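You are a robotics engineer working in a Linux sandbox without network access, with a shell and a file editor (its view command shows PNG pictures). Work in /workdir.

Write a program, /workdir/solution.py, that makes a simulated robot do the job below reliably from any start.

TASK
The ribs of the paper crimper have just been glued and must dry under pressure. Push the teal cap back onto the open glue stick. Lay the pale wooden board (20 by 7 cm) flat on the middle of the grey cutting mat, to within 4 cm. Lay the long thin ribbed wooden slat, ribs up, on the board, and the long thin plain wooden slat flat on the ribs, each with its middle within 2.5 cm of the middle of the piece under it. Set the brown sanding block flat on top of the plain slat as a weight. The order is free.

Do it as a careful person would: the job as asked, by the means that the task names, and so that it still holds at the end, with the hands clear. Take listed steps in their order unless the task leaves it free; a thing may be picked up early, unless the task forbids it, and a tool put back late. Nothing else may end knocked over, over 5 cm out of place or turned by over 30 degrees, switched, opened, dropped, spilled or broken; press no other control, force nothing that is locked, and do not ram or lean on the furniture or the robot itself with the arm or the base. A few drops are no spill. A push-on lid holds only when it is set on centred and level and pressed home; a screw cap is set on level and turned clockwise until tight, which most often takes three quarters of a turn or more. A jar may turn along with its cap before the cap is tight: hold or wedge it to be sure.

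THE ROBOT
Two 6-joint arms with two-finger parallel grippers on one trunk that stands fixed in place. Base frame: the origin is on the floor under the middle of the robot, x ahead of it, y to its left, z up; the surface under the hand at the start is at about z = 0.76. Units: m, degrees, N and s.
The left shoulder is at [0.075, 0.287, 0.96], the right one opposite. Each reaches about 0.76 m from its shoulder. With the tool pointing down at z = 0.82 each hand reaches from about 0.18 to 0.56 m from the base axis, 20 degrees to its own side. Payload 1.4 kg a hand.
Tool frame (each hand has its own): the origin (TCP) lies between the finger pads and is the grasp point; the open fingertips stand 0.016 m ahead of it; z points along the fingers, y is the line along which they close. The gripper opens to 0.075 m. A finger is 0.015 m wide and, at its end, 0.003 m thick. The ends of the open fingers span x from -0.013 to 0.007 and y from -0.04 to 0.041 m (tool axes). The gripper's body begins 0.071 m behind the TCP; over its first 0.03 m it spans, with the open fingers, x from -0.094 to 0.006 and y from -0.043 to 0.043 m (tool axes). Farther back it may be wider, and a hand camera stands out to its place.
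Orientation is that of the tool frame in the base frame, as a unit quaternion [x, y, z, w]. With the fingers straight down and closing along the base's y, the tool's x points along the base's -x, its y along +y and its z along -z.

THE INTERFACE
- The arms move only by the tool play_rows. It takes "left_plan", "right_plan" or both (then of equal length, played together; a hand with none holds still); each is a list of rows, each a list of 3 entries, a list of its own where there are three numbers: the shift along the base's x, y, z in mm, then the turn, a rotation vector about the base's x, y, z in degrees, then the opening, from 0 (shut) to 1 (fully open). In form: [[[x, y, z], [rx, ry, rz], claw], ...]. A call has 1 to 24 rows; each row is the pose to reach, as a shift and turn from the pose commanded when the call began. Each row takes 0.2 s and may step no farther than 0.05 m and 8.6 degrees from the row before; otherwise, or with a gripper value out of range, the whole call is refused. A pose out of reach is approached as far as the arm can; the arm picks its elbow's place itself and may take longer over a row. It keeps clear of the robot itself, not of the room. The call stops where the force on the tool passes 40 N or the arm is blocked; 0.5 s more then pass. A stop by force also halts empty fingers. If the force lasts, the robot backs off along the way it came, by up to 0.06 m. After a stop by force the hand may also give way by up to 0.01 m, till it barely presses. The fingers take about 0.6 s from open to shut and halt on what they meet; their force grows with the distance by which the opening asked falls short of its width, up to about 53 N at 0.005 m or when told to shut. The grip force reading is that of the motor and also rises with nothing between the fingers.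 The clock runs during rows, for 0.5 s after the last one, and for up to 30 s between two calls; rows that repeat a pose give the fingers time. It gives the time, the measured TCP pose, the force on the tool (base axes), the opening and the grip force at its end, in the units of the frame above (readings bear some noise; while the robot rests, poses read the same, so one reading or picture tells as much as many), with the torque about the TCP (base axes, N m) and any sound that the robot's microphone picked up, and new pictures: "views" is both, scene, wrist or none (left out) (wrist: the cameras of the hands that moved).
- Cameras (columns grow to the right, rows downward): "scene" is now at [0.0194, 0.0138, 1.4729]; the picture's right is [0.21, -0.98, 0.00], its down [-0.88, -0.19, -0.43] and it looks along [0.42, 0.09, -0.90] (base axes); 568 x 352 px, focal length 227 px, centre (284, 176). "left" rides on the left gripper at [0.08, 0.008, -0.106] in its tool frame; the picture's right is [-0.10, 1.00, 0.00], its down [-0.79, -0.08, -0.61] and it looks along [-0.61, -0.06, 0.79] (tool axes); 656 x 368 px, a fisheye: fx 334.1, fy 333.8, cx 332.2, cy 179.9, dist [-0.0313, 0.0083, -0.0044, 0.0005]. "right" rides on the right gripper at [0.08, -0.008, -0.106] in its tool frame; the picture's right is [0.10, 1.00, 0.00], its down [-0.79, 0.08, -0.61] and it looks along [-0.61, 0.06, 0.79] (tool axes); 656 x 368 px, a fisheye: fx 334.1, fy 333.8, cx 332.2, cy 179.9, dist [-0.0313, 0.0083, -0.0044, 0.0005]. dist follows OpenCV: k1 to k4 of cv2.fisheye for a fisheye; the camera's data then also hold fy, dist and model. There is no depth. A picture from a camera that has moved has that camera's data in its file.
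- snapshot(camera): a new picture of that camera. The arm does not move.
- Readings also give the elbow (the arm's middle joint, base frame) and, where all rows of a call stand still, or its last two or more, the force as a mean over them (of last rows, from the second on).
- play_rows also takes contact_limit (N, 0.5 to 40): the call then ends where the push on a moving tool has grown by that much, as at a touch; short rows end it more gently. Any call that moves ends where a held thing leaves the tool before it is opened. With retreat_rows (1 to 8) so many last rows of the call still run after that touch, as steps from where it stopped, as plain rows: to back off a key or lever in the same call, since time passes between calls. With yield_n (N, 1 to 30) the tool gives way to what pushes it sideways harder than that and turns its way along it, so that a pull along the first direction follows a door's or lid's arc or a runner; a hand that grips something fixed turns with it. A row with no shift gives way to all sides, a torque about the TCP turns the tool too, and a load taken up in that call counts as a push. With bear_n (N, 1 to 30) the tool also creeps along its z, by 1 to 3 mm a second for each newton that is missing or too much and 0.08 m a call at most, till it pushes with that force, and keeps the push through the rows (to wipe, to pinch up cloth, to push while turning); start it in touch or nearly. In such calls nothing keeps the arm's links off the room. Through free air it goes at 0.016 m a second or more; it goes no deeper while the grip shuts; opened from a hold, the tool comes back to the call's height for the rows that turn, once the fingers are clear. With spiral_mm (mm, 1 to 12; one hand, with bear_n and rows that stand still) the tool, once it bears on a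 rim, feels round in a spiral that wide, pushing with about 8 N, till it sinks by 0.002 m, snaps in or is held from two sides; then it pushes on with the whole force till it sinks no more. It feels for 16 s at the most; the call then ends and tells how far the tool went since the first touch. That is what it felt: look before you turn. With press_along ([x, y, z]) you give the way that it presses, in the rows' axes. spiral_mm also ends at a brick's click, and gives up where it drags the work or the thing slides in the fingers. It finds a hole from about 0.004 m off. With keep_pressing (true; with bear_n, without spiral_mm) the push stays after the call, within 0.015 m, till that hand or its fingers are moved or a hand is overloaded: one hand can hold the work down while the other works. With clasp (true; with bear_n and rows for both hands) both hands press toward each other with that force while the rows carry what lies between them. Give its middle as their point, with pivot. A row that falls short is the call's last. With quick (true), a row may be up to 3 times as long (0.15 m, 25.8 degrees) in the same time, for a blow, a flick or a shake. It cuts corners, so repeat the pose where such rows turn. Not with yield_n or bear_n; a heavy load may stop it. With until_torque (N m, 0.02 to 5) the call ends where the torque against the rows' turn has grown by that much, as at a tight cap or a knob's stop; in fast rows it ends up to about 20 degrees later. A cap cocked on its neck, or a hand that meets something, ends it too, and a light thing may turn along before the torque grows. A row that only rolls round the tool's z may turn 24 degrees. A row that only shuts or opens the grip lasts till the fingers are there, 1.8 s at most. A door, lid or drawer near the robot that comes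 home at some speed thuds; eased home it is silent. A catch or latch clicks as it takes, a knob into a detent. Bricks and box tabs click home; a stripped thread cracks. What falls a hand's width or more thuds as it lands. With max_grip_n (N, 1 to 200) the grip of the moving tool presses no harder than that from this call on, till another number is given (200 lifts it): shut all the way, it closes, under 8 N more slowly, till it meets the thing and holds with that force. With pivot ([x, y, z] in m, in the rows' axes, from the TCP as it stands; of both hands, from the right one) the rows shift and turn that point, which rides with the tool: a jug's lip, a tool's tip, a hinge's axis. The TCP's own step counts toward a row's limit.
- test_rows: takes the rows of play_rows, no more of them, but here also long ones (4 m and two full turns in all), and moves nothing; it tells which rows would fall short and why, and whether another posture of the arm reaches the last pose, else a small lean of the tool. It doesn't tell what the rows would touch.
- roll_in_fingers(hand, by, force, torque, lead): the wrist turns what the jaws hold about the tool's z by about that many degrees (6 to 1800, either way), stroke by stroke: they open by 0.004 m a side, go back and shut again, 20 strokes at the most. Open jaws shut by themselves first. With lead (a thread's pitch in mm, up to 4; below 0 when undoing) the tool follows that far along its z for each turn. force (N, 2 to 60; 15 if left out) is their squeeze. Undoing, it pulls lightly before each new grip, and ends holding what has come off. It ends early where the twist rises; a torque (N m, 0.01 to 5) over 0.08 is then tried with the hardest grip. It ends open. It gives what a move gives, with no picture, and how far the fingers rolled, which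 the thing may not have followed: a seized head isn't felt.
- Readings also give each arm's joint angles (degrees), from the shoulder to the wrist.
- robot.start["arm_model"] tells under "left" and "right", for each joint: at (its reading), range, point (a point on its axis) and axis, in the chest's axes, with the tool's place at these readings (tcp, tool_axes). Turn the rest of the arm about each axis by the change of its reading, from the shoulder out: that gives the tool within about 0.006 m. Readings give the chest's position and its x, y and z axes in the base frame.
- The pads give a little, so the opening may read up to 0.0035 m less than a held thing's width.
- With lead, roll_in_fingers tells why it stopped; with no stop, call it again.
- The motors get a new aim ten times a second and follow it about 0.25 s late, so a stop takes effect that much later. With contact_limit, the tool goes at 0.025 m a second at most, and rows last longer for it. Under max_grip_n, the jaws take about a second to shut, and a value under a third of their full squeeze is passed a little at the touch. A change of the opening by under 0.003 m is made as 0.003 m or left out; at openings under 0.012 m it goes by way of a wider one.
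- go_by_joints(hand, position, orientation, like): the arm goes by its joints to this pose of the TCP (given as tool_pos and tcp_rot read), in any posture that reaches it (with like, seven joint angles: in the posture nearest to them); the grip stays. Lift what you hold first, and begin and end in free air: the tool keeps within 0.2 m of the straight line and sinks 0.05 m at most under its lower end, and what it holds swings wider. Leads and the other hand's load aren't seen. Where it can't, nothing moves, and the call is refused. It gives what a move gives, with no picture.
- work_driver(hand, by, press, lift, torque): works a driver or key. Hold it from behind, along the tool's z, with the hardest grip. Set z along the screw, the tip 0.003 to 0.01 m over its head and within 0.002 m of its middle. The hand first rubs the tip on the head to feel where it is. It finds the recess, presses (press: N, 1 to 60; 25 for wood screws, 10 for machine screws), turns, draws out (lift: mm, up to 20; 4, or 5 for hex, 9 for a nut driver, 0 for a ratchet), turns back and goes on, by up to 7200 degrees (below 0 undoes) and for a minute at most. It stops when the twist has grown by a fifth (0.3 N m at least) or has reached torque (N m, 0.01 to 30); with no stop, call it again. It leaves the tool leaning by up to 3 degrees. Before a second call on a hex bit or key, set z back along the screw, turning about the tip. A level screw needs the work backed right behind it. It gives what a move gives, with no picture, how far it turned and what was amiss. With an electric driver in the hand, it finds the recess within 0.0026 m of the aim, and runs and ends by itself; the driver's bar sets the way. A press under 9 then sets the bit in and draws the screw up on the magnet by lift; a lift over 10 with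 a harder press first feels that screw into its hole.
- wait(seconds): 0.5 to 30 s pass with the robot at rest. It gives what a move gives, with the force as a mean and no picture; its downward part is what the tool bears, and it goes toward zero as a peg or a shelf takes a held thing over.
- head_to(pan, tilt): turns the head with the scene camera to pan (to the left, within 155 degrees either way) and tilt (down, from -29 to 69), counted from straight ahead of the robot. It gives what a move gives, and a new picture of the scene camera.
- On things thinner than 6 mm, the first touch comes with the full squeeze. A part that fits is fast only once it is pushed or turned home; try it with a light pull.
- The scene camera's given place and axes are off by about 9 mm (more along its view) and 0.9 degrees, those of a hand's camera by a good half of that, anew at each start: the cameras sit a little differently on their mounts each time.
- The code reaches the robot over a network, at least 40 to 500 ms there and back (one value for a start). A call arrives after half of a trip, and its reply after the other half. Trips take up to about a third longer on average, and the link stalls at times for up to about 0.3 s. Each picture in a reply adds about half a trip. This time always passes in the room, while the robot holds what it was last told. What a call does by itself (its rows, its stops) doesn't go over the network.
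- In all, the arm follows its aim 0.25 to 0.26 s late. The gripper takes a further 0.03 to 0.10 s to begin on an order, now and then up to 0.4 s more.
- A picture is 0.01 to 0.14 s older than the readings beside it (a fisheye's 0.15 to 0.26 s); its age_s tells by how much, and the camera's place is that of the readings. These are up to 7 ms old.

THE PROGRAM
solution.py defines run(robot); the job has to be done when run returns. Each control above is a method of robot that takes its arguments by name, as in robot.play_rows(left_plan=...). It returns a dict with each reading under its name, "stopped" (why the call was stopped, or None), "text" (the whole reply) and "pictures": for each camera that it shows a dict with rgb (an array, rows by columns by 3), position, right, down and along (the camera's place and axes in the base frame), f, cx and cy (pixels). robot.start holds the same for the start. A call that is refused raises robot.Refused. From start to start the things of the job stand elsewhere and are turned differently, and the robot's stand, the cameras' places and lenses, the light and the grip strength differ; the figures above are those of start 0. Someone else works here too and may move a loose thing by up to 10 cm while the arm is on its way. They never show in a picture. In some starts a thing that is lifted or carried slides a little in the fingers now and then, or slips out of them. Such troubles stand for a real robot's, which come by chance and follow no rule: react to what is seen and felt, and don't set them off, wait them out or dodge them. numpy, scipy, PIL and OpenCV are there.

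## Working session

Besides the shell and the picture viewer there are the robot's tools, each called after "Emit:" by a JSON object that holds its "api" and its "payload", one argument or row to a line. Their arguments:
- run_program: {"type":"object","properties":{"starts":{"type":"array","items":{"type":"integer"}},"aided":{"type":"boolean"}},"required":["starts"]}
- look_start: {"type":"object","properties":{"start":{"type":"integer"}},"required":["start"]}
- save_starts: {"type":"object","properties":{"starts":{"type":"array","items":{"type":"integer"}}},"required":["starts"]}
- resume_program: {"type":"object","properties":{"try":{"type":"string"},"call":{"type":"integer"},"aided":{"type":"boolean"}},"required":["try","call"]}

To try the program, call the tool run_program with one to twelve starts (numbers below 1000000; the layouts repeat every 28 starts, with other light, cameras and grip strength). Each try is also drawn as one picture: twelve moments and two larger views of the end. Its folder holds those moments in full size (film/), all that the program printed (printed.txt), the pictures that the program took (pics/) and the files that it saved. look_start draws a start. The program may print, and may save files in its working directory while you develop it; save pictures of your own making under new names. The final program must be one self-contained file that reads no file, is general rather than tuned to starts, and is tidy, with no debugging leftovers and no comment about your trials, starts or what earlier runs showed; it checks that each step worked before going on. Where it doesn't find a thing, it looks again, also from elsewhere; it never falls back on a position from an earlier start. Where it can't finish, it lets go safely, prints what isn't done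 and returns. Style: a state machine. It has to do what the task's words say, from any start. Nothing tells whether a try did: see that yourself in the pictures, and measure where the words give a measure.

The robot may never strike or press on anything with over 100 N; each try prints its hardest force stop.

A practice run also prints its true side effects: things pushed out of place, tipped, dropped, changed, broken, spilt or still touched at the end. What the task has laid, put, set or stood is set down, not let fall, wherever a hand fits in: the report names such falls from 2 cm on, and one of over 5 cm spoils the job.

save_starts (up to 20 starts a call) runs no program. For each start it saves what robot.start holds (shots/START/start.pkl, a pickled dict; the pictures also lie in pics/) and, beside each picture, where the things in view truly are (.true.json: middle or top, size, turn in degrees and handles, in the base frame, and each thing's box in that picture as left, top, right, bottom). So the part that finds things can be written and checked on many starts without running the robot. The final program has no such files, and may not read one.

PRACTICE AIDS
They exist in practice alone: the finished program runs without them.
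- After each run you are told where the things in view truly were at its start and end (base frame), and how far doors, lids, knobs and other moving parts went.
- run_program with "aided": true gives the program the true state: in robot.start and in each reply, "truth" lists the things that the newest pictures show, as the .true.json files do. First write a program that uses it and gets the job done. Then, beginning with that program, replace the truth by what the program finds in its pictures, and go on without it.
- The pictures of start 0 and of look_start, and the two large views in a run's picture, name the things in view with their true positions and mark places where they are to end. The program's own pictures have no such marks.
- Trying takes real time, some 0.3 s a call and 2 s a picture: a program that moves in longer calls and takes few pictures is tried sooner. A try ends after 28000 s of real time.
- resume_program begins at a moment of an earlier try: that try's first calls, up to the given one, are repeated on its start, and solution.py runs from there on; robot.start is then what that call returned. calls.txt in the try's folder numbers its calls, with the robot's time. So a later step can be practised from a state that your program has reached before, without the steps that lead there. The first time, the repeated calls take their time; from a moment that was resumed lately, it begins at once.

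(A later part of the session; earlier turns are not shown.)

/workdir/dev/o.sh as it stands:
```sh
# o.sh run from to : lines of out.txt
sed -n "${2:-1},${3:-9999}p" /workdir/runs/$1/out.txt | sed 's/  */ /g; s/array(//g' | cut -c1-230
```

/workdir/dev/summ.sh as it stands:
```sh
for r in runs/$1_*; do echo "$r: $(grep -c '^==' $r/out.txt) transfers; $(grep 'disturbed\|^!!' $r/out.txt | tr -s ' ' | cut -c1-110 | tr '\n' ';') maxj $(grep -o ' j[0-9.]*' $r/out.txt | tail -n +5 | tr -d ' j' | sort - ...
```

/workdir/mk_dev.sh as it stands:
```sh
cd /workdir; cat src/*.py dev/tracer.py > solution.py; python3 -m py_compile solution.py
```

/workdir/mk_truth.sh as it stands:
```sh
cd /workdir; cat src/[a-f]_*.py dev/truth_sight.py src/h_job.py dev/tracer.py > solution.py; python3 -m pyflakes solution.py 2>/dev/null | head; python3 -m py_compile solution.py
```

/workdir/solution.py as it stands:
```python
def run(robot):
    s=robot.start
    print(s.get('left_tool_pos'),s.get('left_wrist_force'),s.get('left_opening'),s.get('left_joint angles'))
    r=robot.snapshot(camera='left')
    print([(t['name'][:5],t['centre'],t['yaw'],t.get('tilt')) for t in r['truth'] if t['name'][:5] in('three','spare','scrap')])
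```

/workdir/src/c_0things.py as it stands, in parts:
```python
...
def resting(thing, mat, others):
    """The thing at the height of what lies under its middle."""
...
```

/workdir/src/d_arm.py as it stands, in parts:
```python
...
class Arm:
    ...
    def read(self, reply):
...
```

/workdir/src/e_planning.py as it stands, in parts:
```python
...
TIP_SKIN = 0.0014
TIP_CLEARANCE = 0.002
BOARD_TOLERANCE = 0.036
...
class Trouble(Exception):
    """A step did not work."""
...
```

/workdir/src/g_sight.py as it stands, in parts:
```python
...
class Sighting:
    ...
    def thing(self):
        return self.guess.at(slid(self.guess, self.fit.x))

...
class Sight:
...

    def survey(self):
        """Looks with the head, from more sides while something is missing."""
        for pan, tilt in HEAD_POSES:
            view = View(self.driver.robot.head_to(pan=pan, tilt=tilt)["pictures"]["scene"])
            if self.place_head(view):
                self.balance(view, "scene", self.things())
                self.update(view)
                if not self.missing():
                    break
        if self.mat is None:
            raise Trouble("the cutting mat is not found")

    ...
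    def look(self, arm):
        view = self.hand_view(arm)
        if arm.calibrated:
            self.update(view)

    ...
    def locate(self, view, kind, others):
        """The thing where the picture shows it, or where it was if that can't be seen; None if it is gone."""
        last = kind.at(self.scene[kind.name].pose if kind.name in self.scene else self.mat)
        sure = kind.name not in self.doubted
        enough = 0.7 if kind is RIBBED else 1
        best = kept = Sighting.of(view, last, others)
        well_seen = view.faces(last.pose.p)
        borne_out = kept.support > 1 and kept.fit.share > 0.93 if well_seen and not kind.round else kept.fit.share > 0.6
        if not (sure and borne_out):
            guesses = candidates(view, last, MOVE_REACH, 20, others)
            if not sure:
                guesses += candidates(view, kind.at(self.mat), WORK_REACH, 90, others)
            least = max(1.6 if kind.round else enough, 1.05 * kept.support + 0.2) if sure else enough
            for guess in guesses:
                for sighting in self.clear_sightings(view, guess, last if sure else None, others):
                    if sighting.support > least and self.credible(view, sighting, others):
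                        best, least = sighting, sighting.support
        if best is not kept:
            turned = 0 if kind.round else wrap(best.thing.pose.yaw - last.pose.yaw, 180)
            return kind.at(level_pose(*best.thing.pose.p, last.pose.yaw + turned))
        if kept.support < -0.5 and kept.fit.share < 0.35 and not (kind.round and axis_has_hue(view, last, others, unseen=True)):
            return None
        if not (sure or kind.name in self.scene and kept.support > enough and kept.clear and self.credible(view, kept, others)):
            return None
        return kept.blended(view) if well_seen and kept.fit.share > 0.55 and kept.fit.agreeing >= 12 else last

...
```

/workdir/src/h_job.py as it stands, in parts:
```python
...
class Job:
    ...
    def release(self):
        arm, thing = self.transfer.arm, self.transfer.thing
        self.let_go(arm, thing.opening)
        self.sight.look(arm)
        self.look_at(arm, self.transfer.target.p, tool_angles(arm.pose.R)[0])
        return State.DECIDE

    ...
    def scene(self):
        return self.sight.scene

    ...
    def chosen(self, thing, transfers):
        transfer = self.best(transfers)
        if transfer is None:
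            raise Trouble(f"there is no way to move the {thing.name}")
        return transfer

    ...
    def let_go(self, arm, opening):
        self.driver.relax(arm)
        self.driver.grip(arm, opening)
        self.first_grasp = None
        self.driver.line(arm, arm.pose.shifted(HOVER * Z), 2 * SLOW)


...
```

```bash
cd /workdir && python3 - <<'E'
import re
def sub(f,a,b):
    s=open(f).read(); assert s.count(a)==1,(f,a,s.count(a)); open(f,'w').write(s.replace(a,b))
sub('src/e_planning.py','TIP_CLEARANCE = 0.002','TIP_CLEARANCE = 0.0042')
sub('src/h_job.py','''        self.let_go(arm, thing.opening)
        self.sight.look(arm)''','''        self.let_go(arm, thing.width + 0.01 if thing.slat else thing.opening)
        self.sight.look(arm)''')
sub('src/h_job.py','''        if transfer is None:
            raise Trouble(f"there is no way to move''','''        if transfer is None:
            self.sight.distrust(self.scene[thing.name])
            raise Trouble(f"there is no way to move''')
sub('src/g_sight.py','''    def survey(self):
        """Looks with the head''','''    def distrust(self, thing):
        """The thing counts as missing till it is seen elsewhere, or here from close by."""
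        self.doubted.add(thing.name)
        self.ruled_out.append(thing)

    def survey(self):
        """Looks with the head''')
sub('src/g_sight.py','''        last = kind.at(self.scene[kind.name].pose if kind.name in self.scene else self.mat)
''','''        last = resting(kind.at(self.scene[kind.name].pose), self.mat, others) if kind.name in self.scene else kind.at(self.mat)
''')
E
cat src/g_0finding.py | sed -n 1,200p
```

```text
# ---------------------------------------------------------------- finding things

STICK_FOOT, RIB_PITCH = 0.0155, 0.0065
HUES = (WOOD, RIBS, CORK, TEAL, PURPLE)
ROUNDING = {CORK: 0.004, TEAL: 0.0006, PURPLE: 0.001}
# How far a held thing may be off: along the pads, across them and down, its swing and its turn.
FIRM_HOLD, LOOSE_HOLD = (0.0012, 0.0006, 0.0008, 0.6, 0.5), (0.003, 0.0006, 0.005, 3.0, 0.5)
LABEL = Thing("label", 0.025, 0.025, SEAT - STICK_FOOT, TEAL, pose=level_pose(0, 0, STICK_FOOT, 0))
GLUE = Thing("glue", 0.0176, 0.0176, TIP - NECK, PURPLE, pose=level_pose(0, 0, NECK, 0))
RIB = Thing("rib", 0.248, 0.0028, 0.001, RIBS)
RIB_BED = PLAIN.at(level_pose(0, 0, 0, 0))


def coloured_parts(thing):
    """The parts of a thing that have one hue, in its own frame."""
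    if thing.hue is RIBS:
        return [RIB_BED, *(RIB.at(level_pose(0, k * RIB_PITCH, RIB_BED.height, 0)) for k in (-1, 0, 1))]
    if thing.hue is PURPLE:
        return [LABEL, GLUE]
    if thing.name == STICK.name:
        return [replace(LABEL, height=thing.height - STICK_FOOT)]
    return [thing.at(level_pose(0, 0, 0, 0))]


def outline(thing, eye):
    """Marks on the edges that show from the eye, in the thing's frame: points, tangents, weights, hues."""
    marks = []
    for part in coloured_parts(thing):
        rounding = ROUNDING.get(part.hue, 0.0)
        corners = part.pose.apply(part.corners * [*(1 - rounding / part.half), 0] + rounding * Z)
        sides, up = np.roll(corners, -1, 0) - corners, (part.height - 2 * rounding) * Z
        facing = (np.cross(sides, Z) * (eye - corners)).sum(1) > 0
        top_glares = part.hue is TEAL and part is not LABEL and eye[2] - part.top < 0.55 * norm(eye[:2])
        edges = []
        for corner, side, faces, faced in zip(corners, sides, facing, np.roll(facing, 1)):
            between_ribs = part.hue is RIBS and side[0] != 0 and abs(corner[1]) < RIB_PITCH
            if faces and part.height > 0.004:
                edges.append((corner, side, 0.45 if part.hue is WOOD else 1))
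            if part.hue in (WOOD, RIBS) or not (faces or top_glares or part is LABEL):
                edges.append((corner + up, side, 0.45 if between_ribs else 1))
            if faces and top_glares:
                edges.append((corner + up + side, -side, 1))
            if faces != faced and part.height > 0.015:
                edges.append((corner + up * faces, -up if faces else up, 1))
        for start, edge, weight in edges:
            count = max(1, round(norm(edge) / (0.008 if norm(edge) > 0.15 else 0.004)))
            points = start + edge * (np.arange(count)[:, None] + 0.5) / count
            points += rounding * unit(np.cross(points - eye, edge))
            marks += [(point, unit(edge), weight, HUES.index(part.hue)) for point in points
                      if part is not RIB_BED or abs(point[0]) > RIB.length / 2]
    return tuple(np.array(column) for column in zip(*marks))


def in_plain_view(view, points, others):
    """Which points show, and not from so far and low that nothing can be made out."""
    eye = view.pose.p
    plain = view.shows(view.project(points)) & (norm(points - eye) < 0.17 + 1.4 * (eye[2] - MAT_TOP))
    plain[plain] = ~covered(eye, points[plain], others, 0.003)
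    return plain


def edge_response(view, scan, hue):
    """How well each place on the scan lines fits an edge with this hue on its inner side."""
    if hue is RIBS:
        return np.sqrt(np.maximum(-scan.rise(scan.read(view.red)), 0) / 0.018)
    likeness = scan.read(view.likeness(hue))
    outside = 0 if hue is WOOD else scan.at(likeness, 4)
    gate = np.clip((scan.at(likeness, -4) - outside) / 0.3, 0, 1)
    contrasts = scan.read(view.contrasts)
    level = np.percentile(contrasts[..., 0], 75, axis=1, keepdims=True) + 30
    return np.sqrt(gate * norm(scan.rise(contrasts)) / level / 0.06)


def fit_thing(view, thing, pose_at, spreads, others):
    """Fits a thing's outline; pose_at gives its pose for a state whose numbers have these spreads."""
    eye = view.pose.p

    def marks_at(x, radius):
        pose = pose_at(x)
        local, tangents, weights, hues = outline(thing, pose.inverse().apply(eye))
        points, tangents = pose.apply(local), tangents @ pose.R.T
        _, normals, scale = image_normals(view, points, tangents, unit(np.cross(points - eye, tangents)))
        blends_in = covered(eye, 2 * points - eye, [other for other in others if other.hue is thing.hue is WOOD], 0.002)
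        usable = in_plain_view(view, points, others) & ((weights > 0.5) | (scale > 0.8))
        weights = np.where(blends_in, 0.45, weights)

        def respond(scan):
            return sum((hues[usable, None] == k) * edge_response(view, scan, HUES[k]) for k in np.unique(hues[usable]))

        return Marks(lambda y: view.project(pose_at(y).apply(local[usable])), normals[usable], respond, weights[usable])

    return fit_edges(view, marks_at, np.diag(np.square(spreads)), 1e-2 * np.array(spreads))


def slid(thing, x):
    """A lying thing's pose after a shift along and across itself and a turn."""
    return thing.pose @ level_pose(x[0], x[1], 0, x[2])


def fit_lying(view, thing, others, spread=0.004):
    if thing.hue is RIBS and view.grain(thing.pose.p) > 0.0026:
        thing = replace(thing, hue=WOOD)
    turn_spread = 1e-3 if thing.round else np.degrees(spread / (thing.length / 2))
    return fit_thing(view, thing, lambda x: slid(thing, x), (spread * (2 if thing.slat else 1), spread, turn_spread), others)


def fit_held(view, thing, tool, grasp, others):
    """The tool's pose in the frame of the thing that it holds, which may have slid or swung between the pads."""
    ahead = unit(np.cross(tool.R[:, 1], Z))
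    pads = Pose(tool.apply(PAD_MIDDLE), np.array([ahead, tool.R[:, 1], np.cross(ahead, tool.R[:, 1])]).T)
    held = pads.inverse() @ tool @ grasp.inverse()

    def fitted(spreads, sunk=0.0, swung=0.0):
        def pose_at(x):
            return pads @ Pose(x[:3] - sunk * Z, from_rotvec([0, x[3] + swung, x[4]])) @ held

        fit = fit_thing(view, thing, pose_at, spreads, others)
        return fit, pose_at(fit.x).inverse() @ tool

    best, found = fitted(FIRM_HOLD)
    if best.share < 0.95:
        least = best.support + best.bonus + 0.1 * best.agreeing + 6
        sinkings = np.arange(0, min(thing.height, 0.025), 0.011)
        swings = (0,) if thing.round else (0, -9, 9, -18, 18, -28, 28) if thing.slat else (0, -8, 8)
        for fit, slipped in (fitted(LOOSE_HOLD, *slip) for slip in combinations(sinkings, swings)):
            hanging = tool @ slipped.inverse()
            possible = hanging.p[2] < (pads @ held).p[2] + 0.003 and hanging.apply(thing.corners)[:, 2].min() > TABLE_TOP - 0.008
            if possible and fit.share > 0.6 and fit.support + fit.bonus > least:
                best, found, least = fit, slipped, fit.support + fit.bonus
    return found if best.support + best.bonus > 0 else grasp


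def has_its_hue(view, thing, others):
    """Whether what shows of a thing has the right colour; the ribs make a slat browner."""
    if thing.round:
        return axis_has_hue(view, thing, others, unseen=False)
    points = thing.pose.apply(combinations(np.linspace(-0.75, 0.75, 21), np.linspace(-0.5, 0.5, 5), [1]) * [*thing.half, thing.height])
    pixels = view.project(points[in_plain_view(view, points, others)])
    if len(pixels) < 15:
        return True
    if not thing.slat:
        return view.sample(view.likeness(thing.hue), pixels).mean() > 0.5
    brown = view.sample(view.red - 0.2 * (view.blue - WOOD[2]), pixels).mean()
    return (brown > np.interp(view.grain(thing.pose.p), (0.0015, 0.003), (0.045, 0.02))) == (thing.hue is RIBS)


def axis_has_hue(view, thing, others, unseen):
    """Whether an upright thing's colour shows along its axis; `unseen` where that is out of view."""
    part = coloured_parts(thing)[0]
    points = thing.pose.apply(np.linspace(part.bottom, part.top, 12)[:, None] * Z)
    pixels = view.project(points[in_plain_view(view, points, others)])
    return unseen if len(pixels) < 3 else view.sample(view.likeness(part.hue), pixels).mean() > 0.5


def stands_out(colours, size):
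    """How clearly each pixel differs from its surroundings; a lamp's glare on the table does not."""
    around = cv2.medianBlur(colours.astype(np.uint8), size).astype(np.float32)
    return np.clip(norm(colours - around) / (norm(around) + 30) / 0.05, 0, 1)


def candidates(view, guess, reach, turns, others, step=0.003):
    """The likeliest places of a thing at the guess's height, within reach and so many degrees of it."""
    half = guess.length / 2 + 0.018
    layers = [(part.hue, part.bottom + part.height * share) for part in coloured_parts(guess) for share in (0.3, 0.6, 0.9)]
    margins = np.array([half, min(half, guess.width / 2 + 0.018 + half * np.sin(np.radians(turns)))])
    evidence = 0
    for hue, height in layers if guess.round else [(guess.hue, 0.7 * guess.height)]:
        points = plane_grid(guess.pose.shifted(height * Z), *(reach + margins), step)
        pixels = view.project(points)
        likeness = view.sample(view.likeness(hue), pixels)
        if guess.slat:
            likeness *= stands_out(view.sample(view.rgb, pixels), 1 + 2 * round(1.5 * guess.width / step))
        evidence = evidence + (likeness - np.float32(0.3)) * in_plain_view(view, points, others)
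    if evidence.max() < 0.15:
        return []
    scores, yaws = [], [0] if guess.round else np.arange(-turns, turns, np.degrees(0.008 / half))
    spots = plane_grid(level_pose(0, 0, 0, 0), *margins, step)
    for yaw in yaws:
        gap = guess.at(level_pose(0, 0, 0, yaw)).gap(spots)
        inside, around = gap < -(0.005 if guess.round else 0.002), (gap > 0.004) & (gap < 0.016)
        template = inside / inside.sum() - (0.3 if guess.round else 0.7) * around / around.sum()
        scores.append(cv2.matchTemplate(evidence, template.astype(np.float32), cv2.TM_CCORR))
    scores, turned = np.max(scores, 0), np.argmax(scores, 0)
    rows, columns = np.array(template.shape) // 2
    places, found = points[rows:-rows, columns:-columns], []
    while len(found) < 4 and scores.max() > 0.15:
        best = np.unravel_index(scores.argmax(), scores.shape)
        found.append(guess.at(level_pose(*places[best][:2], guess.bottom, guess.pose.yaw + yaws[turned[best]])))
        scores[replace(found[-1], length=guess.length * (2 if guess.slat else 1)).gap(places) < 0.008] = -np.inf
    return found
```

```bash
cd /workdir && sh mk_dev.sh
```

```text
(no output)
```

Emit:
{"api": "run_program", "payload": {
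  "starts": [108,114,115,116,117,118,119,120,121,122,123,124],
  "aided": true
}}

```text
start 108: the program ran to its end; ended at 440 s after 203 calls; force stops 0; side effects: none; picture: runs/032_start108/film.png
truly, at the start (base frame, m): glue stick middle [0.303, 0.073, 0.806], turned 106.0 degrees; scrap board middle [0.452, -0.104, 0.768], turned -86.0 degrees; cutting mat top [0.446, 0.019, 0.762], turned -45.0 degrees; three-rib crimper slat middle [0.581, -0.194, 0.762], turned 45.0 degrees; spare slat middle [0.38, 0.231, 0.762], turned 45.0 degrees; sanding block middle [0.431, 0.099, 0.777], turned -144.0 degrees; glue stick cap middle [0.262, -0.021, 0.774], turned -45.0 degrees; cutting mat middle [0.446, 0.019, 0.761], turned -45.0 degrees; pen button middle [0.576, -0.409, 0.767], slid to -0.0 (shut 0.0, open 0.005); ballpoint pen middle [0.63, -0.37, 0.768], turned -144.0 degrees
truly, at the end (base frame, m): glue stick middle [0.304, 0.073, 0.806], turned 106.0 degrees; scrap board middle [0.446, 0.004, 0.768], turned -160.0 degrees; three-rib crimper slat middle [0.446, 0.004, 0.776], turned 20.0 degrees; spare slat middle [0.446, 0.004, 0.78], turned 20.0 degrees; sanding block middle [0.444, 0.003, 0.797], turned -160.0 degrees; glue stick cap middle [0.304, 0.073, 0.844], turned -91.0 degrees; pen button middle [0.576, -0.409, 0.767], slid to -0.0 (shut 0.0, open 0.005); finished prop bag middle [0.601, 0.531, 0.783]
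truly, parts that move: pen button slides from 0 (shut) to 5 (open) mm: -0 at the start, -0 to -0 on the way, -0 at the end; spring clamp arm turns from 0 (shut) to 36 (open) degrees: -0 at the start, -0 to -0 on the way, -0 at the end; spring clamp arm turns from 0 (shut) to 36 (open) degrees: -0 at the start, -0 to -0 on the way, -0 at the end; spring clamp arm turns from 0 (shut) to 36 (open) degrees: -0 at the start, -0 to -0 on the way, -0 at the end
Done: the cap is on, and the board, both slats and the block are stacked on the mat.

start 114: the program ran to its end; ended at 448 s after 213 calls; force stops 0; side effects: none; picture: runs/032_start114/film.png
truly, at the start (base frame, m): glue stick middle [0.283, -0.107, 0.806], turned 60.0 degrees; scrap board middle [0.457, -0.165, 0.768], turned 50.0 degrees; cutting mat top [0.482, -0.017, 0.762], turned -45.0 degrees; three-rib crimper slat middle [0.583, -0.164, 0.762], turned 45.0 degrees; spare slat middle [0.32, 0.089, 0.762], turned 45.0 degrees; sanding block middle [0.477, 0.091, 0.777], turned -21.0 degrees; glue stick cap middle [0.297, -0.057, 0.774], turned -45.0 degrees; cutting mat middle [0.482, -0.017, 0.761], turned -45.0 degrees; ballpoint pen middle [0.665, -0.406, 0.768], turned -144.0 degrees
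truly, at the end (base frame, m): glue stick middle [0.286, -0.11, 0.806], turned 61.0 degrees; scrap board middle [0.482, -0.019, 0.768], turned 0.0 degrees; cutting mat top [0.484, -0.018, 0.762], turned -45.0 degrees; three-rib crimper slat middle [0.485, -0.018, 0.776], turned 0.0 degrees; spare slat middle [0.484, -0.019, 0.78], turned 0.0 degrees; sanding block middle [0.482, -0.018, 0.797], turned 0.0 degrees; glue stick cap middle [0.286, -0.11, 0.844], turned -59.0 degrees; pen button middle [0.612, -0.445, 0.767], slid to -0.0 (shut 0.0, open 0.005)
truly, parts that move: pen button slides from 0 (shut) to 5 (open) mm: -0 at the start, -0 to -0 on the way, -0 at the end; spring clamp arm turns from 0 (shut) to 36 (open) degrees: -0 at the start, -0 to -0 on the way, -0 at the end; spring clamp arm turns from 0 (shut) to 36 (open) degrees: -0 at the start, -0 to -0 on the way, -0 at the end; spring clamp arm turns from 0 (shut) to 36 (open) degrees: -0 at the start, -0 to -0 on the way, -0 at the end
Done: the cap is on, and the board, both slats and the block are stacked on the mat.

start 115: the program ran to its end; ended at 597 s after 274 calls; force stops 0; side effects: none; picture: runs/032_start115/film.png
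truly, at the start (base frame, m): glue stick middle [0.513, 0.105, 0.806], turned -107.0 degrees; scrap board middle [0.488, -0.066, 0.768], turned 58.0 degrees; cutting mat top [0.517, 0.019, 0.762], turned -45.0 degrees; three-rib crimper slat middle [0.616, -0.278, 0.762], turned 45.0 degrees; spare slat middle [0.379, 0.205, 0.762], turned 45.0 degrees; sanding block middle [0.598, 0.21, 0.777], turned 81.0 degrees; glue stick cap middle [0.332, -0.021, 0.774], turned -45.0 degrees; cutting mat middle [0.517, 0.019, 0.761], turned -45.0 degrees
truly, at the end (base frame, m): glue stick middle [0.514, 0.105, 0.806], turned -107.0 degrees; scrap board middle [0.516, 0.006, 0.768], turned 1.0 degrees; three-rib crimper slat middle [0.518, 0.006, 0.776], turned 1.0 degrees; spare slat middle [0.517, 0.006, 0.78], turned 0.0 degrees; sanding block middle [0.517, 0.005, 0.797], turned -179.0 degrees
truly, parts that move: pen button slides from 0 (shut) to 5 (open) mm: -0 at the start, -0 to -0 on the way, -0 at the end; spring clamp arm turns from 0 (shut) to 36 (open) degrees: -0 at the start, -0 to -0 on the way, -0 at the end; spring clamp arm turns from 0 (shut) to 36 (open) degrees: -0 at the start, -0 to -0 on the way, -0 at the end; spring clamp arm turns from 0 (shut) to 36 (open) degrees: -0 at the start, -0 to -0 on the way, -0 at the end
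Done: the cap is on, and the board, both slats and the block are stacked on the mat.

start 116: the program ran to its end; ended at 488 s after 226 calls; force stops 0; side effects: none; picture: runs/032_start116/film.png
truly, at the start (base frame, m): glue stick middle [0.544, 0.087, 0.806], turned 154.0 degrees; scrap board middle [0.45, -0.146, 0.768], turned -33.0 degrees; cutting mat top [0.517, 0.019, 0.762], turned -45.0 degrees; three-rib crimper slat middle [0.601, -0.196, 0.762], turned 45.0 degrees; spare slat middle [0.346, 0.202, 0.762], turned 45.0 degrees; sanding block middle [0.486, 0.155, 0.777], turned -164.0 degrees; glue stick cap middle [0.332, -0.021, 0.774], turned -45.0 degrees; cutting mat middle [0.517, 0.019, 0.761], turned -45.0 degrees
truly, at the end (base frame, m): glue stick middle [0.544, 0.088, 0.806], turned 155.0 degrees; scrap board middle [0.505, 0.01, 0.768], turned 9.0 degrees; three-rib crimper slat middle [0.506, 0.01, 0.776], turned 9.0 degrees; spare slat middle [0.509, 0.011, 0.78], turned 9.0 degrees; sanding block middle [0.506, 0.012, 0.797], turned -170.0 degrees
truly, parts that move: pen button slides from 0 (shut) to 5 (open) mm: -0 at the start, -0 to -0 on the way, -0 at the end; spring clamp arm turns from 0 (shut) to 36 (open) degrees: -0 at the start, -0 to -0 on the way, -0 at the end; spring clamp arm turns from 0 (shut) to 36 (open) degrees: -0 at the start, -0 to -0 on the way, -0 at the end; spring clamp arm turns from 0 (shut) to 36 (open) degrees: -0 at the start, -0 to -0 on the way, -0 at the end
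Done: the cap is on, and the board, both slats and the block are stacked on the mat.

start 117: the program ran to its end; ended at 498 s after 222 calls; force stops 0; side effects: none; picture: runs/032_start117/film.png
truly, at the start (base frame, m): glue stick middle [0.346, -0.028, 0.806], turned 134.0 degrees; scrap board middle [0.411, -0.186, 0.768], turned -43.0 degrees; cutting mat top [0.482, -0.017, 0.762], turned -45.0 degrees; three-rib crimper slat middle [0.645, -0.19, 0.762], turned 45.0 degrees; spare slat middle [0.273, 0.106, 0.762], turned 45.0 degrees; sanding block middle [0.583, 0.091, 0.777], turned 158.0 degrees; glue stick cap middle [0.297, -0.057, 0.774], turned -45.0 degrees; cutting mat middle [0.482, -0.017, 0.761], turned -45.0 degrees; ballpoint pen middle [0.665, -0.406, 0.768], turned -144.0 degrees
truly, at the end (base frame, m): glue stick middle [0.346, -0.027, 0.806], turned 134.0 degrees; scrap board middle [0.48, -0.017, 0.768], turned -21.0 degrees; cutting mat top [0.482, -0.017, 0.762], turned -45.0 degrees; three-rib crimper slat middle [0.481, -0.016, 0.776], turned -21.0 degrees; spare slat middle [0.484, -0.018, 0.78], turned 158.0 degrees; sanding block middle [0.481, -0.016, 0.797], turned 158.0 degrees; glue stick cap middle [0.346, -0.027, 0.844], turned -46.0 degrees
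truly, parts that move: pen button slides from 0 (shut) to 5 (open) mm: -0 at the start, -0 to -0 on the way, -0 at the end; spring clamp arm turns from 0 (shut) to 36 (open) degrees: -0 at the start, -0 to -0 on the way, -0 at the end; spring clamp arm turns from 0 (shut) to 36 (open) degrees: -0 at the start, -0 to -0 on the way, -0 at the end; spring clamp arm turns from 0 (shut) to 36 (open) degrees: -0 at the start, -0 to -0 on the way, -0 at the end
Done: the cap is on, and the board, both slats and the block are stacked on the mat.

start 118: the program ran to its end; ended at 462 s after 214 calls; force stops 0; side effects: none; picture: runs/032_start118/film.png
truly, at the start (base frame, m): glue stick middle [0.316, -0.077, 0.806], turned -98.0 degrees; scrap board middle [0.46, -0.238, 0.768], turned -107.0 degrees; cutting mat top [0.482, -0.088, 0.762], turned -45.0 degrees; three-rib crimper slat middle [0.577, -0.325, 0.762], turned 45.0 degrees; spare slat middle [0.369, 0.075, 0.762], turned 45.0 degrees; sanding block middle [0.564, -0.045, 0.777], turned 40.0 degrees; glue stick cap middle [0.297, -0.127, 0.774], turned -45.0 degrees; cutting mat middle [0.482, -0.088, 0.761], turned -45.0 degrees
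truly, at the end (base frame, m): glue stick middle [0.316, -0.077, 0.806], turned -98.0 degrees; scrap board middle [0.47, -0.097, 0.768], turned -50.0 degrees; cutting mat top [0.482, -0.088, 0.762], turned -45.0 degrees; three-rib crimper slat middle [0.471, -0.097, 0.776], turned -51.0 degrees; spare slat middle [0.471, -0.097, 0.78], turned -50.0 degrees; sanding block middle [0.469, -0.097, 0.797], turned -50.0 degrees; glue stick cap middle [0.316, -0.077, 0.844], turned 70.0 degrees; cutting mat middle [0.482, -0.088, 0.761], turned -45.0 degrees
truly, parts that move: pen button slides from 0 (shut) to 5 (open) mm: -0 at the start, -0 to -0 on the way, -0 at the end; spring clamp arm turns from 0 (shut) to 36 (open) degrees: -0 at the start, -0 to -0 on the way, -0 at the end; spring clamp arm turns from 0 (shut) to 36 (open) degrees: -0 at the start, -0 to -0 on the way, -0 at the end; spring clamp arm turns from 0 (shut) to 36 (open) degrees: -0 at the start, -0 to -0 on the way, -0 at the end
Done: the cap is on, and the board, both slats and the block are stacked on the mat.

start 119: the program ran to its end; ended at 502 s after 211 calls; force stops 0; side effects: none; picture: runs/032_start119/film.png
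truly, at the start (base frame, m): glue stick middle [0.313, -0.06, 0.806], turned -43.0 degrees; scrap board middle [0.533, -0.096, 0.768], turned 105.0 degrees; cutting mat top [0.552, -0.017, 0.762], turned -45.0 degrees; three-rib crimper slat middle [0.678, -0.294, 0.762], turned 45.0 degrees; spare slat middle [0.346, 0.062, 0.762], turned 45.0 degrees; sanding block middle [0.6, 0.157, 0.777], turned 126.0 degrees; glue stick cap middle [0.368, -0.056, 0.774], turned -45.0 degrees; cutting mat middle [0.552, -0.017, 0.761], turned -45.0 degrees
truly, at the end (base frame, m): glue stick middle [0.313, -0.06, 0.806], turned -43.0 degrees; scrap board middle [0.55, -0.015, 0.768], turned 160.0 degrees; cutting mat top [0.552, -0.017, 0.762], turned -45.0 degrees; three-rib crimper slat middle [0.55, -0.017, 0.776], turned -20.0 degrees; spare slat middle [0.55, -0.016, 0.78], turned -20.0 degrees; sanding block middle [0.551, -0.018, 0.797], turned 160.0 degrees; glue stick cap middle [0.313, -0.06, 0.844], turned -15.0 degrees
truly, parts that move: pen button slides from 0 (shut) to 5 (open) mm: -0 at the start, -0 to -0 on the way, -0 at the end; spring clamp arm turns from 0 (shut) to 36 (open) degrees: -0 at the start, -0 to -0 on the way, -0 at the end; spring clamp arm turns from 0 (shut) to 36 (open) degrees: -0 at the start, -0 to -0 on the way, -0 at the end; spring clamp arm turns from 0 (shut) to 36 (open) degrees: -0 at the start, -0 to -0 on the way, -0 at the end
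Done: the cap is on, and the board, both slats and the block are stacked on the mat.

start 120: the program ran to its end; ended at 763 s after 345 calls; force stops 0; side effects: none; picture: runs/032_start120/film.png
truly, at the start (base frame, m): glue stick middle [0.503, -0.003, 0.806], turned -44.0 degrees; scrap board middle [0.475, -0.114, 0.768], turned 154.0 degrees; cutting mat top [0.517, 0.019, 0.762], turned -45.0 degrees; three-rib crimper slat middle [0.68, -0.186, 0.762], turned 45.0 degrees; spare slat middle [0.312, 0.093, 0.762], turned 45.0 degrees; sanding block middle [0.574, 0.085, 0.777], turned -177.0 degrees; glue stick cap middle [0.332, -0.021, 0.774], turned -45.0 degrees; cutting mat middle [0.517, 0.019, 0.761], turned -45.0 degrees
truly, at the end (base frame, m): glue stick middle [0.503, -0.033, 0.806], turned -43.0 degrees; scrap board middle [0.505, 0.029, 0.768], turned -170.0 degrees; cutting mat top [0.517, 0.019, 0.762], turned -45.0 degrees; three-rib crimper slat middle [0.505, 0.029, 0.776], turned 10.0 degrees; spare slat middle [0.505, 0.03, 0.78], turned 10.0 degrees; sanding block middle [0.503, 0.029, 0.797], turned -170.0 degrees; glue stick cap middle [0.503, -0.033, 0.844], turned -103.0 degrees
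truly, parts that move: pen button slides from 0 (shut) to 5 (open) mm: -0 at the start, -0 to -0 on the way, -0 at the end; spring clamp arm turns from 0 (shut) to 36 (open) degrees: -0 at the start, -0 to -0 on the way, -0 at the end; spring clamp arm turns from 0 (shut) to 36 (open) degrees: -0 at the start, -0 to -0 on the way, -0 at the end; spring clamp arm turns from 0 (shut) to 36 (open) degrees: -0 at the start, -0 to -0 on the way, -0 at the end
GRASP: the ribbed slat is not held: the fingers are 0 mm apart
Done: the cap is on, and the board, both slats and the block are stacked on the mat.

start 121: the program ran to its end; ended at 541 s after 221 calls; force stops 0; side effects: none; picture: runs/032_start121/film.png
truly, at the start (base frame, m): glue stick middle [0.321, -0.075, 0.806], turned -129.0 degrees; scrap board middle [0.456, -0.143, 0.768], turned -141.0 degrees; cutting mat top [0.517, 0.019, 0.762], turned -45.0 degrees; three-rib crimper slat middle [0.771, -0.111, 0.762], turned 45.0 degrees; spare slat middle [0.286, 0.138, 0.762], turned 45.0 degrees; sanding block middle [0.578, 0.12, 0.777], turned 102.0 degrees; glue stick cap middle [0.332, -0.021, 0.774], turned -45.0 degrees; cutting mat middle [0.517, 0.019, 0.761], turned -45.0 degrees
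truly, at the end (base frame, m): glue stick middle [0.321, -0.075, 0.806], turned -129.0 degrees; scrap board middle [0.517, 0.018, 0.768], turned 171.0 degrees; cutting mat top [0.517, 0.019, 0.762], turned -45.0 degrees; three-rib crimper slat middle [0.518, 0.018, 0.776], turned -9.0 degrees; spare slat middle [0.518, 0.018, 0.78], turned -9.0 degrees; sanding block middle [0.516, 0.019, 0.797], turned 171.0 degrees; glue stick cap middle [0.321, -0.075, 0.844], turned -59.0 degrees
truly, parts that move: pen button slides from 0 (shut) to 5 (open) mm: -0 at the start, -0 to -0 on the way, -0 at the end; spring clamp arm turns from 0 (shut) to 36 (open) degrees: -0 at the start, -0 to -0 on the way, -0 at the end; spring clamp arm turns from 0 (shut) to 36 (open) degrees: -0 at the start, -0 to -0 on the way, -0 at the end; spring clamp arm turns from 0 (shut) to 36 (open) degrees: -0 at the start, -0 to -0 on the way, -0 at the end
Done: the cap is on, and the board, both slats and the block are stacked on the mat.

start 122: the program ran to its end; ended at 3090 s after 1037 calls; force stops 0; side effects: none; picture: runs/032_start122/film.png
truly, at the start (base frame, m): glue stick middle [0.385, 0.021, 0.806], turned 3.0 degrees; scrap board middle [0.491, -0.086, 0.768], turned -142.0 degrees; cutting mat top [0.482, 0.054, 0.762], turned -45.0 degrees; three-rib crimper slat middle [0.692, -0.052, 0.762], turned 45.0 degrees; spare slat middle [0.314, 0.242, 0.762], turned 45.0 degrees; sanding block middle [0.566, 0.131, 0.777], turned 176.0 degrees; glue stick cap middle [0.297, 0.014, 0.774], turned -45.0 degrees; cutting mat middle [0.482, 0.054, 0.761], turned -45.0 degrees
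truly, at the end (base frame, m): glue stick middle [0.385, 0.021, 0.806], turned 3.0 degrees; scrap board middle [0.479, 0.041, 0.768], turned -70.0 degrees; cutting mat top [0.481, 0.054, 0.762], turned -45.0 degrees; three-rib crimper slat middle [0.463, 0.032, 0.776], turned 91.0 degrees; spare slat middle [0.443, 0.037, 0.775], turned -89.0 degrees; sanding block middle [0.534, 0.193, 0.777], turned 104.0 degrees; glue stick cap middle [0.385, 0.021, 0.844], turned -79.0 degrees
truly, parts that move: pen button slides from 0 (shut) to 5 (open) mm: -0 at the start, -0 to -0 on the way, -0 at the end; spring clamp arm turns from 0 (shut) to 36 (open) degrees: -0 at the start, -0 to -0 on the way, -0 at the end; spring clamp arm turns from 0 (shut) to 36 (open) degrees: -0 at the start, -0 to -0 on the way, -0 at the end; spring clamp arm turns from 0 (shut) to 36 (open) degrees: -0 at the start, -0 to -0 on the way, -0 at the end
CARRY: the ribbed slat has swung in the fingers
DECIDE: there is no way to move the plain slat
DECIDE: there is no way to move the plain slat
DECIDE: there is no way to move the plain slat
DECIDE: there is no way to move the plain slat
DECIDE: there is no way to move the plain slat
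DECIDE: there is no way to move the plain slat
DECIDE: there is no way to move the plain slat
DECIDE: there is no way to move the plain slat
DECIDE: there is no way to move the plain slat
DECIDE: there is no way to move the plain slat
DECIDE: there is no way to move the plain slat
DECIDE: there is no way to move the plain slat
DECIDE: there is no way to move the plain slat
DECIDE: there is no way to move the plain slat
Not done: the ribbed slat is not in its place; the plain slat is not in its place; the sanding block is not in its place

start 123: the program ran to its end; ended at 465 s after 209 calls; force stops 0; side effects: none; picture: runs/032_start123/film.png
truly, at the start (base frame, m): glue stick middle [0.351, -0.095, 0.806], turned -158.0 degrees; scrap board middle [0.492, -0.116, 0.768], turned 32.0 degrees; cutting mat top [0.482, -0.017, 0.762], turned -45.0 degrees; three-rib crimper slat middle [0.705, -0.091, 0.762], turned 45.0 degrees; spare slat middle [0.337, 0.185, 0.762], turned 45.0 degrees; sanding block middle [0.467, 0.074, 0.777], turned -96.0 degrees; glue stick cap middle [0.297, -0.057, 0.774], turned -45.0 degrees; cutting mat middle [0.482, -0.017, 0.761], turned -45.0 degrees
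truly, at the end (base frame, m): glue stick middle [0.351, -0.096, 0.806], turned -158.0 degrees; scrap board middle [0.464, -0.035, 0.768], turned -10.0 degrees; three-rib crimper slat middle [0.466, -0.034, 0.776], turned -10.0 degrees; spare slat middle [0.465, -0.033, 0.78], turned -9.0 degrees; sanding block middle [0.462, -0.032, 0.797], turned -10.0 degrees; glue stick cap middle [0.351, -0.096, 0.844], turned -120.0 degrees
truly, parts that move: pen button slides from 0 (shut) to 5 (open) mm: -0 at the start, -0 to -0 on the way, -0 at the end; spring clamp arm turns from 0 (shut) to 36 (open) degrees: -0 at the start, -0 to -0 on the way, -0 at the end
Done: the cap is on, and the board, both slats and the block are stacked on the mat.

start 124: the program ran to its end; ended at 562 s after 246 calls; force stops 0; side effects: none; picture: runs/032_start124/film.png
truly, at the start (base frame, m): glue stick middle [0.45, 0.127, 0.806], turned -83.0 degrees; scrap board middle [0.424, -0.134, 0.768], turned 144.0 degrees; cutting mat top [0.482, -0.017, 0.762], turned -45.0 degrees; three-rib crimper slat middle [0.681, -0.135, 0.762], turned 45.0 degrees; spare slat middle [0.348, 0.249, 0.762], turned 45.0 degrees; sanding block middle [0.498, 0.024, 0.777], turned -73.0 degrees; glue stick cap middle [0.297, -0.056, 0.774], turned -45.0 degrees; cutting mat middle [0.482, -0.017, 0.761], turned -45.0 degrees; finished prop bag middle [0.637, 0.495, 0.783]
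truly, at the end (base frame, m): glue stick middle [0.45, 0.128, 0.806], turned -83.0 degrees; scrap board middle [0.482, -0.016, 0.768], turned 180.0 degrees; cutting mat top [0.481, -0.017, 0.762], turned -45.0 degrees; three-rib crimper slat middle [0.481, -0.015, 0.776], turned 0.0 degrees; spare slat middle [0.481, -0.013, 0.78], turned 0.0 degrees; sanding block middle [0.479, -0.014, 0.797], turned 0.0 degrees; glue stick cap middle [0.45, 0.128, 0.844], turned -30.0 degrees; pen button middle [0.612, -0.445, 0.767], slid to -0.0 (shut 0.0, open 0.005)
truly, parts that move: pen button slides from 0 (shut) to 5 (open) mm: -0 at the start, -0 to -0 on the way, -0 at the end; spring clamp arm turns from 0 (shut) to 36 (open) degrees: -0 at the start, -0 to -0 on the way, -0 at the end; spring clamp arm turns from 0 (shut) to 36 (open) degrees: -0 at the start, -0 to -0 on the way, -0 at the end; spring clamp arm turns from 0 (shut) to 36 (open) degrees: -0 at the start, -0 to -0 on the way, -0 at the end
Done: the cap is on, and the board, both slats and the block are stacked on the mat.
```

```bash
cd /workdir; sh dev/summ.sh 032 | cut -c1-330; grep -h 'tips' runs/032_*/out.txt | sed 's/.*tips \([-0-9.]*\).*/\1/' | sort -n | tr '\n' ' '; echo; grep -n '^==\|!!' runs/032_start122/out.txt | sed 's/  */ /g' | cut -c1-160 | head -14
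```

```text
runs/032_start108: 5 transfers;  maxj 3.3 3.9  doubts 5
runs/032_start114: 5 transfers;  maxj 3.7 5.9  doubts 6
runs/032_start115: 6 transfers;  maxj 3.0 3.0  doubts 2
runs/032_start116: 6 transfers;  disturbed [('ribbed slat', 102)]; maxj 2.2 3.6  doubts 0
runs/032_start117: 5 transfers;  maxj 2.3 3.9  doubts 1
runs/032_start118: 5 transfers;  maxj 2.3 2.4  doubts 6
runs/032_start119: 5 transfers;  maxj 2.9 3.8  doubts 6
runs/032_start120: 9 transfers; !! grasp Trouble('the ribbed slat is not held: the fingers are 0 mm apart') call 179; maxj 3.3 3.3  doubts 0
runs/032_start121: 5 transfers;  maxj 2.7 3.0  doubts 6
runs/032_start122: 9 transfers; !! carry Trouble('the ribbed slat has swung in the fingers') call 112; disturbed [('plain slat', 0)];!! decide Trouble('there is no way to move the plain slat') call 312;!! decide Trouble('there is no way to move the plain slat') call 345;!! decide Trouble('there is no way to move the plain slat')
runs/032_start123: 5 transfers;  maxj 2.2 2.4  doubts 0
runs/032_start124: 6 transfers;  maxj 3.0 3.8  doubts 0
0.9 2.8 2.8 3.1 3.1 3.3 3.4 3.4 3.6 3.6 3.7 3.7 3.7 3.8 3.9 4.0 4.1 4.2 4.3 4.3 4.6 4.7 5.0 5.1 
4:== cap right tilt 14 lean 0 off -1 cost 0.0 [0.307 0.01 0.762] -45 -> [0.396 0.018 0.832] -75 31s t=54 call 13
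20:== board right tilt 25 lean 0 off -5 cost 0.7 [ 0.502 -0.088 0.762] 38 -> [0.492 0.038 0.762] 110 26s t=149 call 60
31:== ribbed slat right tilt 35 lean 0 off -66 cost 2.2 [ 0.703 -0.053 0.76 ] 46 -> [0.49 0.038 0.774] 110 9s t=214 call 92
38:!! carry Trouble('the ribbed slat has swung in the fingers') call 112
46:== sanding block left tilt 20 lean 0 off -4 cost 0.7 [0.566 0.137 0.762] -3 -> [0.584 0.19 0.762] 0 17s t=316 call 131
56:== ribbed slat right tilt 35 lean 0 off -80 cost 2.2 [ 0.707 -0.05 0.76 ] 45 -> [0.489 0.038 0.774] 110 8s t=369 call 159
69:== plain slat left tilt 14 lean 0 off -3 cost 0.3 [0.324 0.237 0.76 ] -136 -> [0.491 0.038 0.779] 110 9s t=448 call 198
83:== sanding block left tilt 20 lean 0 off -4 cost 0.2 [0.583 0.19 0.762] 0 -> [0.491 0.039 0.782] -70 2s t=534 call 241
94:== sanding block left tilt 14 lean 0 off -3 cost 1.3 [0.492 0.039 0.782] -70 -> [0.541 0.189 0.762] -75 6s t=599 call 274
98:== sanding block left tilt 14 lean 0 off -3 cost 1.3 [0.494 0.038 0.777] -70 -> [0.541 0.189 0.762] -75 9s t=627 call 280
109:!! decide Trouble('there is no way to move the plain slat') call 312
120:!! decide Trouble('there is no way to move the plain slat') call 345
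137:!! decide Trouble('there is no way to move the plain slat') call 402
154:!! decide Trouble('there is no way to move the plain slat') call 459
```

```bash
cd /workdir && sh dev/o.sh 032_start122 31 108
```

```text
== ribbed slat right tilt 35 lean 0 off -66 cost 2.2 [ 0.703 -0.053 0.76 ] 46 -> [0.49 0.038 0.774] 110 9s t=214 call 92
 look 20 r appro 334/337 j2.4 *ribbed[ 0.3 -0.3 0.5 0. 0. ] 
 look 21 r appro 160/161 j2.0 *ribbed[ 0.3 -0.3 0.5 -0.1 0. ] 
 touch [-0.1 0.1 -0.7] aim depth -11.3 F [-7.4 -2.1 2.1]
 look 22 r grasp 125/126 j0.8 *ribbed[1.6 0.1 0.1 0.1 1. ] op18.3 
 look 23 r carry 181/181 j2.6 *ribbed[0.9 2.6 6.8 3.3 7. ] op18.3 
 look 24 r carry 253/256 j1.1 sandin[-10. 8. 0. -1. 0.] *ribbed[-5.6 2.3 -2.8 1.4 6. ] op18.3 ['sanding block']
!! carry Trouble('the ribbed slat has swung in the fingers') call 112
 touch [ 4.1 -2.6 -0.9] aim depth -13.2 F [-14.2 -3.3 2.1]
 look 25 s surve sandin[-10. 8. 0. -1. 0.] ['sanding block']
 look 26 s surve sandin[-10. 8. 0. -1. 0.] ['sanding block']
 look 27 s surve sandin[-10. 8. 0. -1. 0.] ['sanding block']
 look 28 s surve sandin[-10. 8. 0. -1. 0.] ['sanding block']
 look 29 s surve sandin[-10. 8. 0. -1. 0.] ['sanding block']
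 look 30 l searc 299/307 j1.0 ~sandin14 
== sanding block left tilt 20 lean 0 off -4 cost 0.7 [0.566 0.137 0.762] -3 -> [0.584 0.19 0.762] 0 17s t=316 call 131
 look 31 l appro 269/287 j0.7 *sandin[ 0.4 -0.4 0. -0.6 0. ] 
 look 32 l appro 209/210 j2.2 *sandin[ 1.4 -0.2 0. -0.5 0. ] 
 look 33 l grasp 166/167 j1.0 *sandin[-0.8 0.7 -1. -0.3 1. ] op61.5 
 look 34 l carry 192/192 j1.2 *sandin[-0.4 0.1 -0.7 0. 0. ] op61.5 
 look 35 l set_d 195/195 j0.5 *sandin[-0.9 0.8 -1.1 0.2 0. ] op61.5 
 touch [-0.9 -0.9 -0.6] aim depth -10.5 F [2.9 0. 3.1]
 look 36 l relea 207/208 j1.4 *sandin[-0.5 0.8 0. -0.2 0. ] 
 look 37 l relea 303/312 j0.6 *sandin[-0.3 0.7 0. -0.2 0. ] 
 placed (target-true) [-1.3 1.8 0. 0. 0. ]
== ribbed slat right tilt 35 lean 0 off -80 cost 2.2 [ 0.707 -0.05 0.76 ] 45 -> [0.489 0.038 0.774] 110 8s t=369 call 159
 look 38 r appro 351/353 j1.6 *ribbed[-1.3 0.6 0.5 0.5 0. ] 
 look 39 r appro 209/211 j1.1 *ribbed[0.1 0.2 0.5 0.3 0. ] 
 touch [-0.9 0.3 -0.6] aim depth -11.2 F [-0.3 -0.3 2.5]
 look 40 r grasp 166/169 j1.0 *ribbed[-0.6 -0.2 0.6 0.1 1. ] op18.3 
 look 41 r carry 258/259 j2.1 *ribbed[-0.8 -0.5 0.4 -0.2 1. ] op18.3 
 look 42 r carry 260/260 j0.8 *ribbed[-0.6 -0.2 0.3 -0.2 1. ] op18.3 
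 look 43 r carry 354/354 j1.3 *ribbed[-1.1 -0.2 0.8 0.3 0. ] op18.3 
 look 44 r set_d 338/339 j1.8 *ribbed[-0.9 -0.2 0.5 -0.5 0. ] op18.3 
 touch [-0.5 -0.7 4.9] tips 4.6 F [-6.1 -2.9 0.3]
 look 45 r relea 363/363 j1.4 *ribbed[-0.6 -0.1 0.5 -0.2 0. ] 
 look 46 r relea 348/348 j1.2 *ribbed[-0.7 -0. 0.5 -0.2 0. ] 
 placed (target-true) [ 0.1 1.3 0.5 -0.3 0. ]
== plain slat left tilt 14 lean 0 off -3 cost 0.3 [0.324 0.237 0.76 ] -136 -> [0.491 0.038 0.779] 110 9s t=448 call 198
 look 47 l appro 317/318 j4.1 *plain [-0.6 -0.5 -0.5 -0.5 0. ] 
 look 48 l appro 250/254 j2.2 *plain [-0.2 0. -0.5 -0.2 0. ] 
 touch [-0.7 0.8 0.3] aim depth -7.0 F [-1.4 1.8 8.4]
 look 49 l grasp 217/221 j0.5 *plain [0.1 0.6 0.3 0.3 1. ] op18.3 
 look 50 l carry 225/225 j0.6 *plain [ 0.2 -0.1 -0.4 0.3 1. ] op18.3 
 look 51 l carry 221/222 j0.4 *plain [ 0.5 -0.5 -0.5 0.1 1. ] op18.3 
 look 52 l carry 249/251 j0.3 *plain [ 0.3 -0.4 -1.6 0.4 1. ] op18.3 
 look 53 l carry 274/276 j0.5 *plain [ 0.5 -0.6 -1.1 -0.3 1. ] op18.3 
 look 54 l set_d 264/265 j1.3 *plain [ 0.8 0.2 -1.7 0.2 1. ] op18.3 
 touch [-0.2 0.6 2.4] tips 3.7 F [ 0.1 -0.1 1. ]
 look 55 l relea 299/302 j1.3 *plain [ 0.3 -0.1 0.5 -0.3 0. ] 
 look 56 l relea 352/363 j0.4 *plain [ 0.1 0.1 0.5 -0.2 0. ] 
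 placed (target-true) [ 1.3 -1.3 0.5 -0.2 0. ]
== sanding block left tilt 20 lean 0 off -4 cost 0.2 [0.583 0.19 0.762] 0 -> [0.491 0.039 0.782] -70 2s t=534 call 241
 look 57 l appro 281/290 j1.5 *sandin[-0.1 0.6 0. -0.1 0. ] 
 look 58 l appro 205/206 j1.7 *sandin[ 1. 0.6 0. -0.1 0. ] 
 look 59 l grasp 197/197 j1.0 *sandin[-0.3 0.2 -0.2 0. 1. ] op61.5 
 look 60 l carry 186/192 j1.9 *sandin[-1. 0.7 -0.5 -0.6 1. ] op61.5 
 look 61 l carry 193/198 j1.7 *sandin[-0.7 0.2 0.1 -0.7 7. ] plain [-11. 49. 7. 21. 9.] ribbed[ 9. -25. -1. 19. 2.] op60.9 
 look 62 l set_d 199/209 j0.7 *sandin[ 0.1 0.1 -0.2 -0.5 3. ] plain [-8. 45. 7. 19. 10.] ribbed[ 9. -25. 0. 19. 0.] op60.9 
 touch [ 1.7 1.9 -3.5] aim depth -14.3 F [ 0.7 -1.4 3.5]
 look 63 l relea 228/246 j0.2 *sandin[ 2.4 2. 5. -0.2 4. ] plain [-8. 45. 7. 20. 10.] ~ribbed74 
 look 64 l relea 314/333 j1.6 *sandin[ 1.9 0.7 5. -0.4 4. ] plain [-8. 45. 2. 20. 10.] 
 placed (target-true) [ 2.4 2. 5. -0.2 4. ]
== sanding block left tilt 14 lean 0 off -3 cost 1.3 [0.492 0.039 0.782] -70 -> [0.541 0.189 0.762] -75 6s t=599 call 274
 look 65 l appro 318/342 j0.8 *sandin[ 0.7 -0.3 0. -0.2 4. ] plain [-8. 45. 2. 20. 10.] ['plain slat']
 disturbed [('plain slat', 0)]
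 look 66 s surve sandin[ 1. -0. 0. -0. 4.] ~plain 96 plain [ -4. 4. -10. -2. 10.] 
== sanding block left tilt 14 lean 0 off -3 cost 1.3 [0.494 0.038 0.777] -70 -> [0.541 0.189 0.762] -75 9s t=627 call 280
 look 67 l appro 324/334 j1.8 *sandin[-0.5 -0.5 -3. -0.3 4. ] ~plain 9 plain [ -4. -0. -10. 0. 10.] 
 look 68 l appro 252/253 j0.9 *sandin[-0.3 -0.8 -3. -0.3 4. ] plain [ -4. -1. -10. 1. 10.] 
 look 69 l grasp 200/200 j1.1 *sandin[-0.5 0.2 -4.4 1.1 7. ] plain [ -3. -3. -11. 1. 10.] op63.0 
 look 70 l carry 222/222 j0.8 *sandin[-0.5 0.2 -4.3 1. 6. ] plain [ -2. -4. -11. 1. 11.] op63.0 
 look 71 l carry 224/224 j0.5 *sandin[-2.6 0.1 -2.6 1.4 5. ] ~plain 22 plain [ 15. -6. -11. 2. 11.] op63.0 
 look 72 l set_d 214/218 j0.2 *sandin[-2.4 0.7 -2.8 0.9 6. ] plain [ 15. -6. -11. 2. 11.] op63.0 
 touch [ 0.6 1.9 -0.3] aim depth -10.1 F [ 0.7 -0.3 2.8]
 look 73 l relea 289/290 j0.4 *sandin[-0.2 0.5 0. 0.1 0. ] plain [ 16. -9. -12. 2. 11.] 
 look 74 l relea 330/331 j0.7 *sandin[-0. 0.4 0. 0.1 0. ] plain [ 16. -9. -12. 2. 11.] 
 placed (target-true) [-1.3 2.5 0. 1. 0. ]
```

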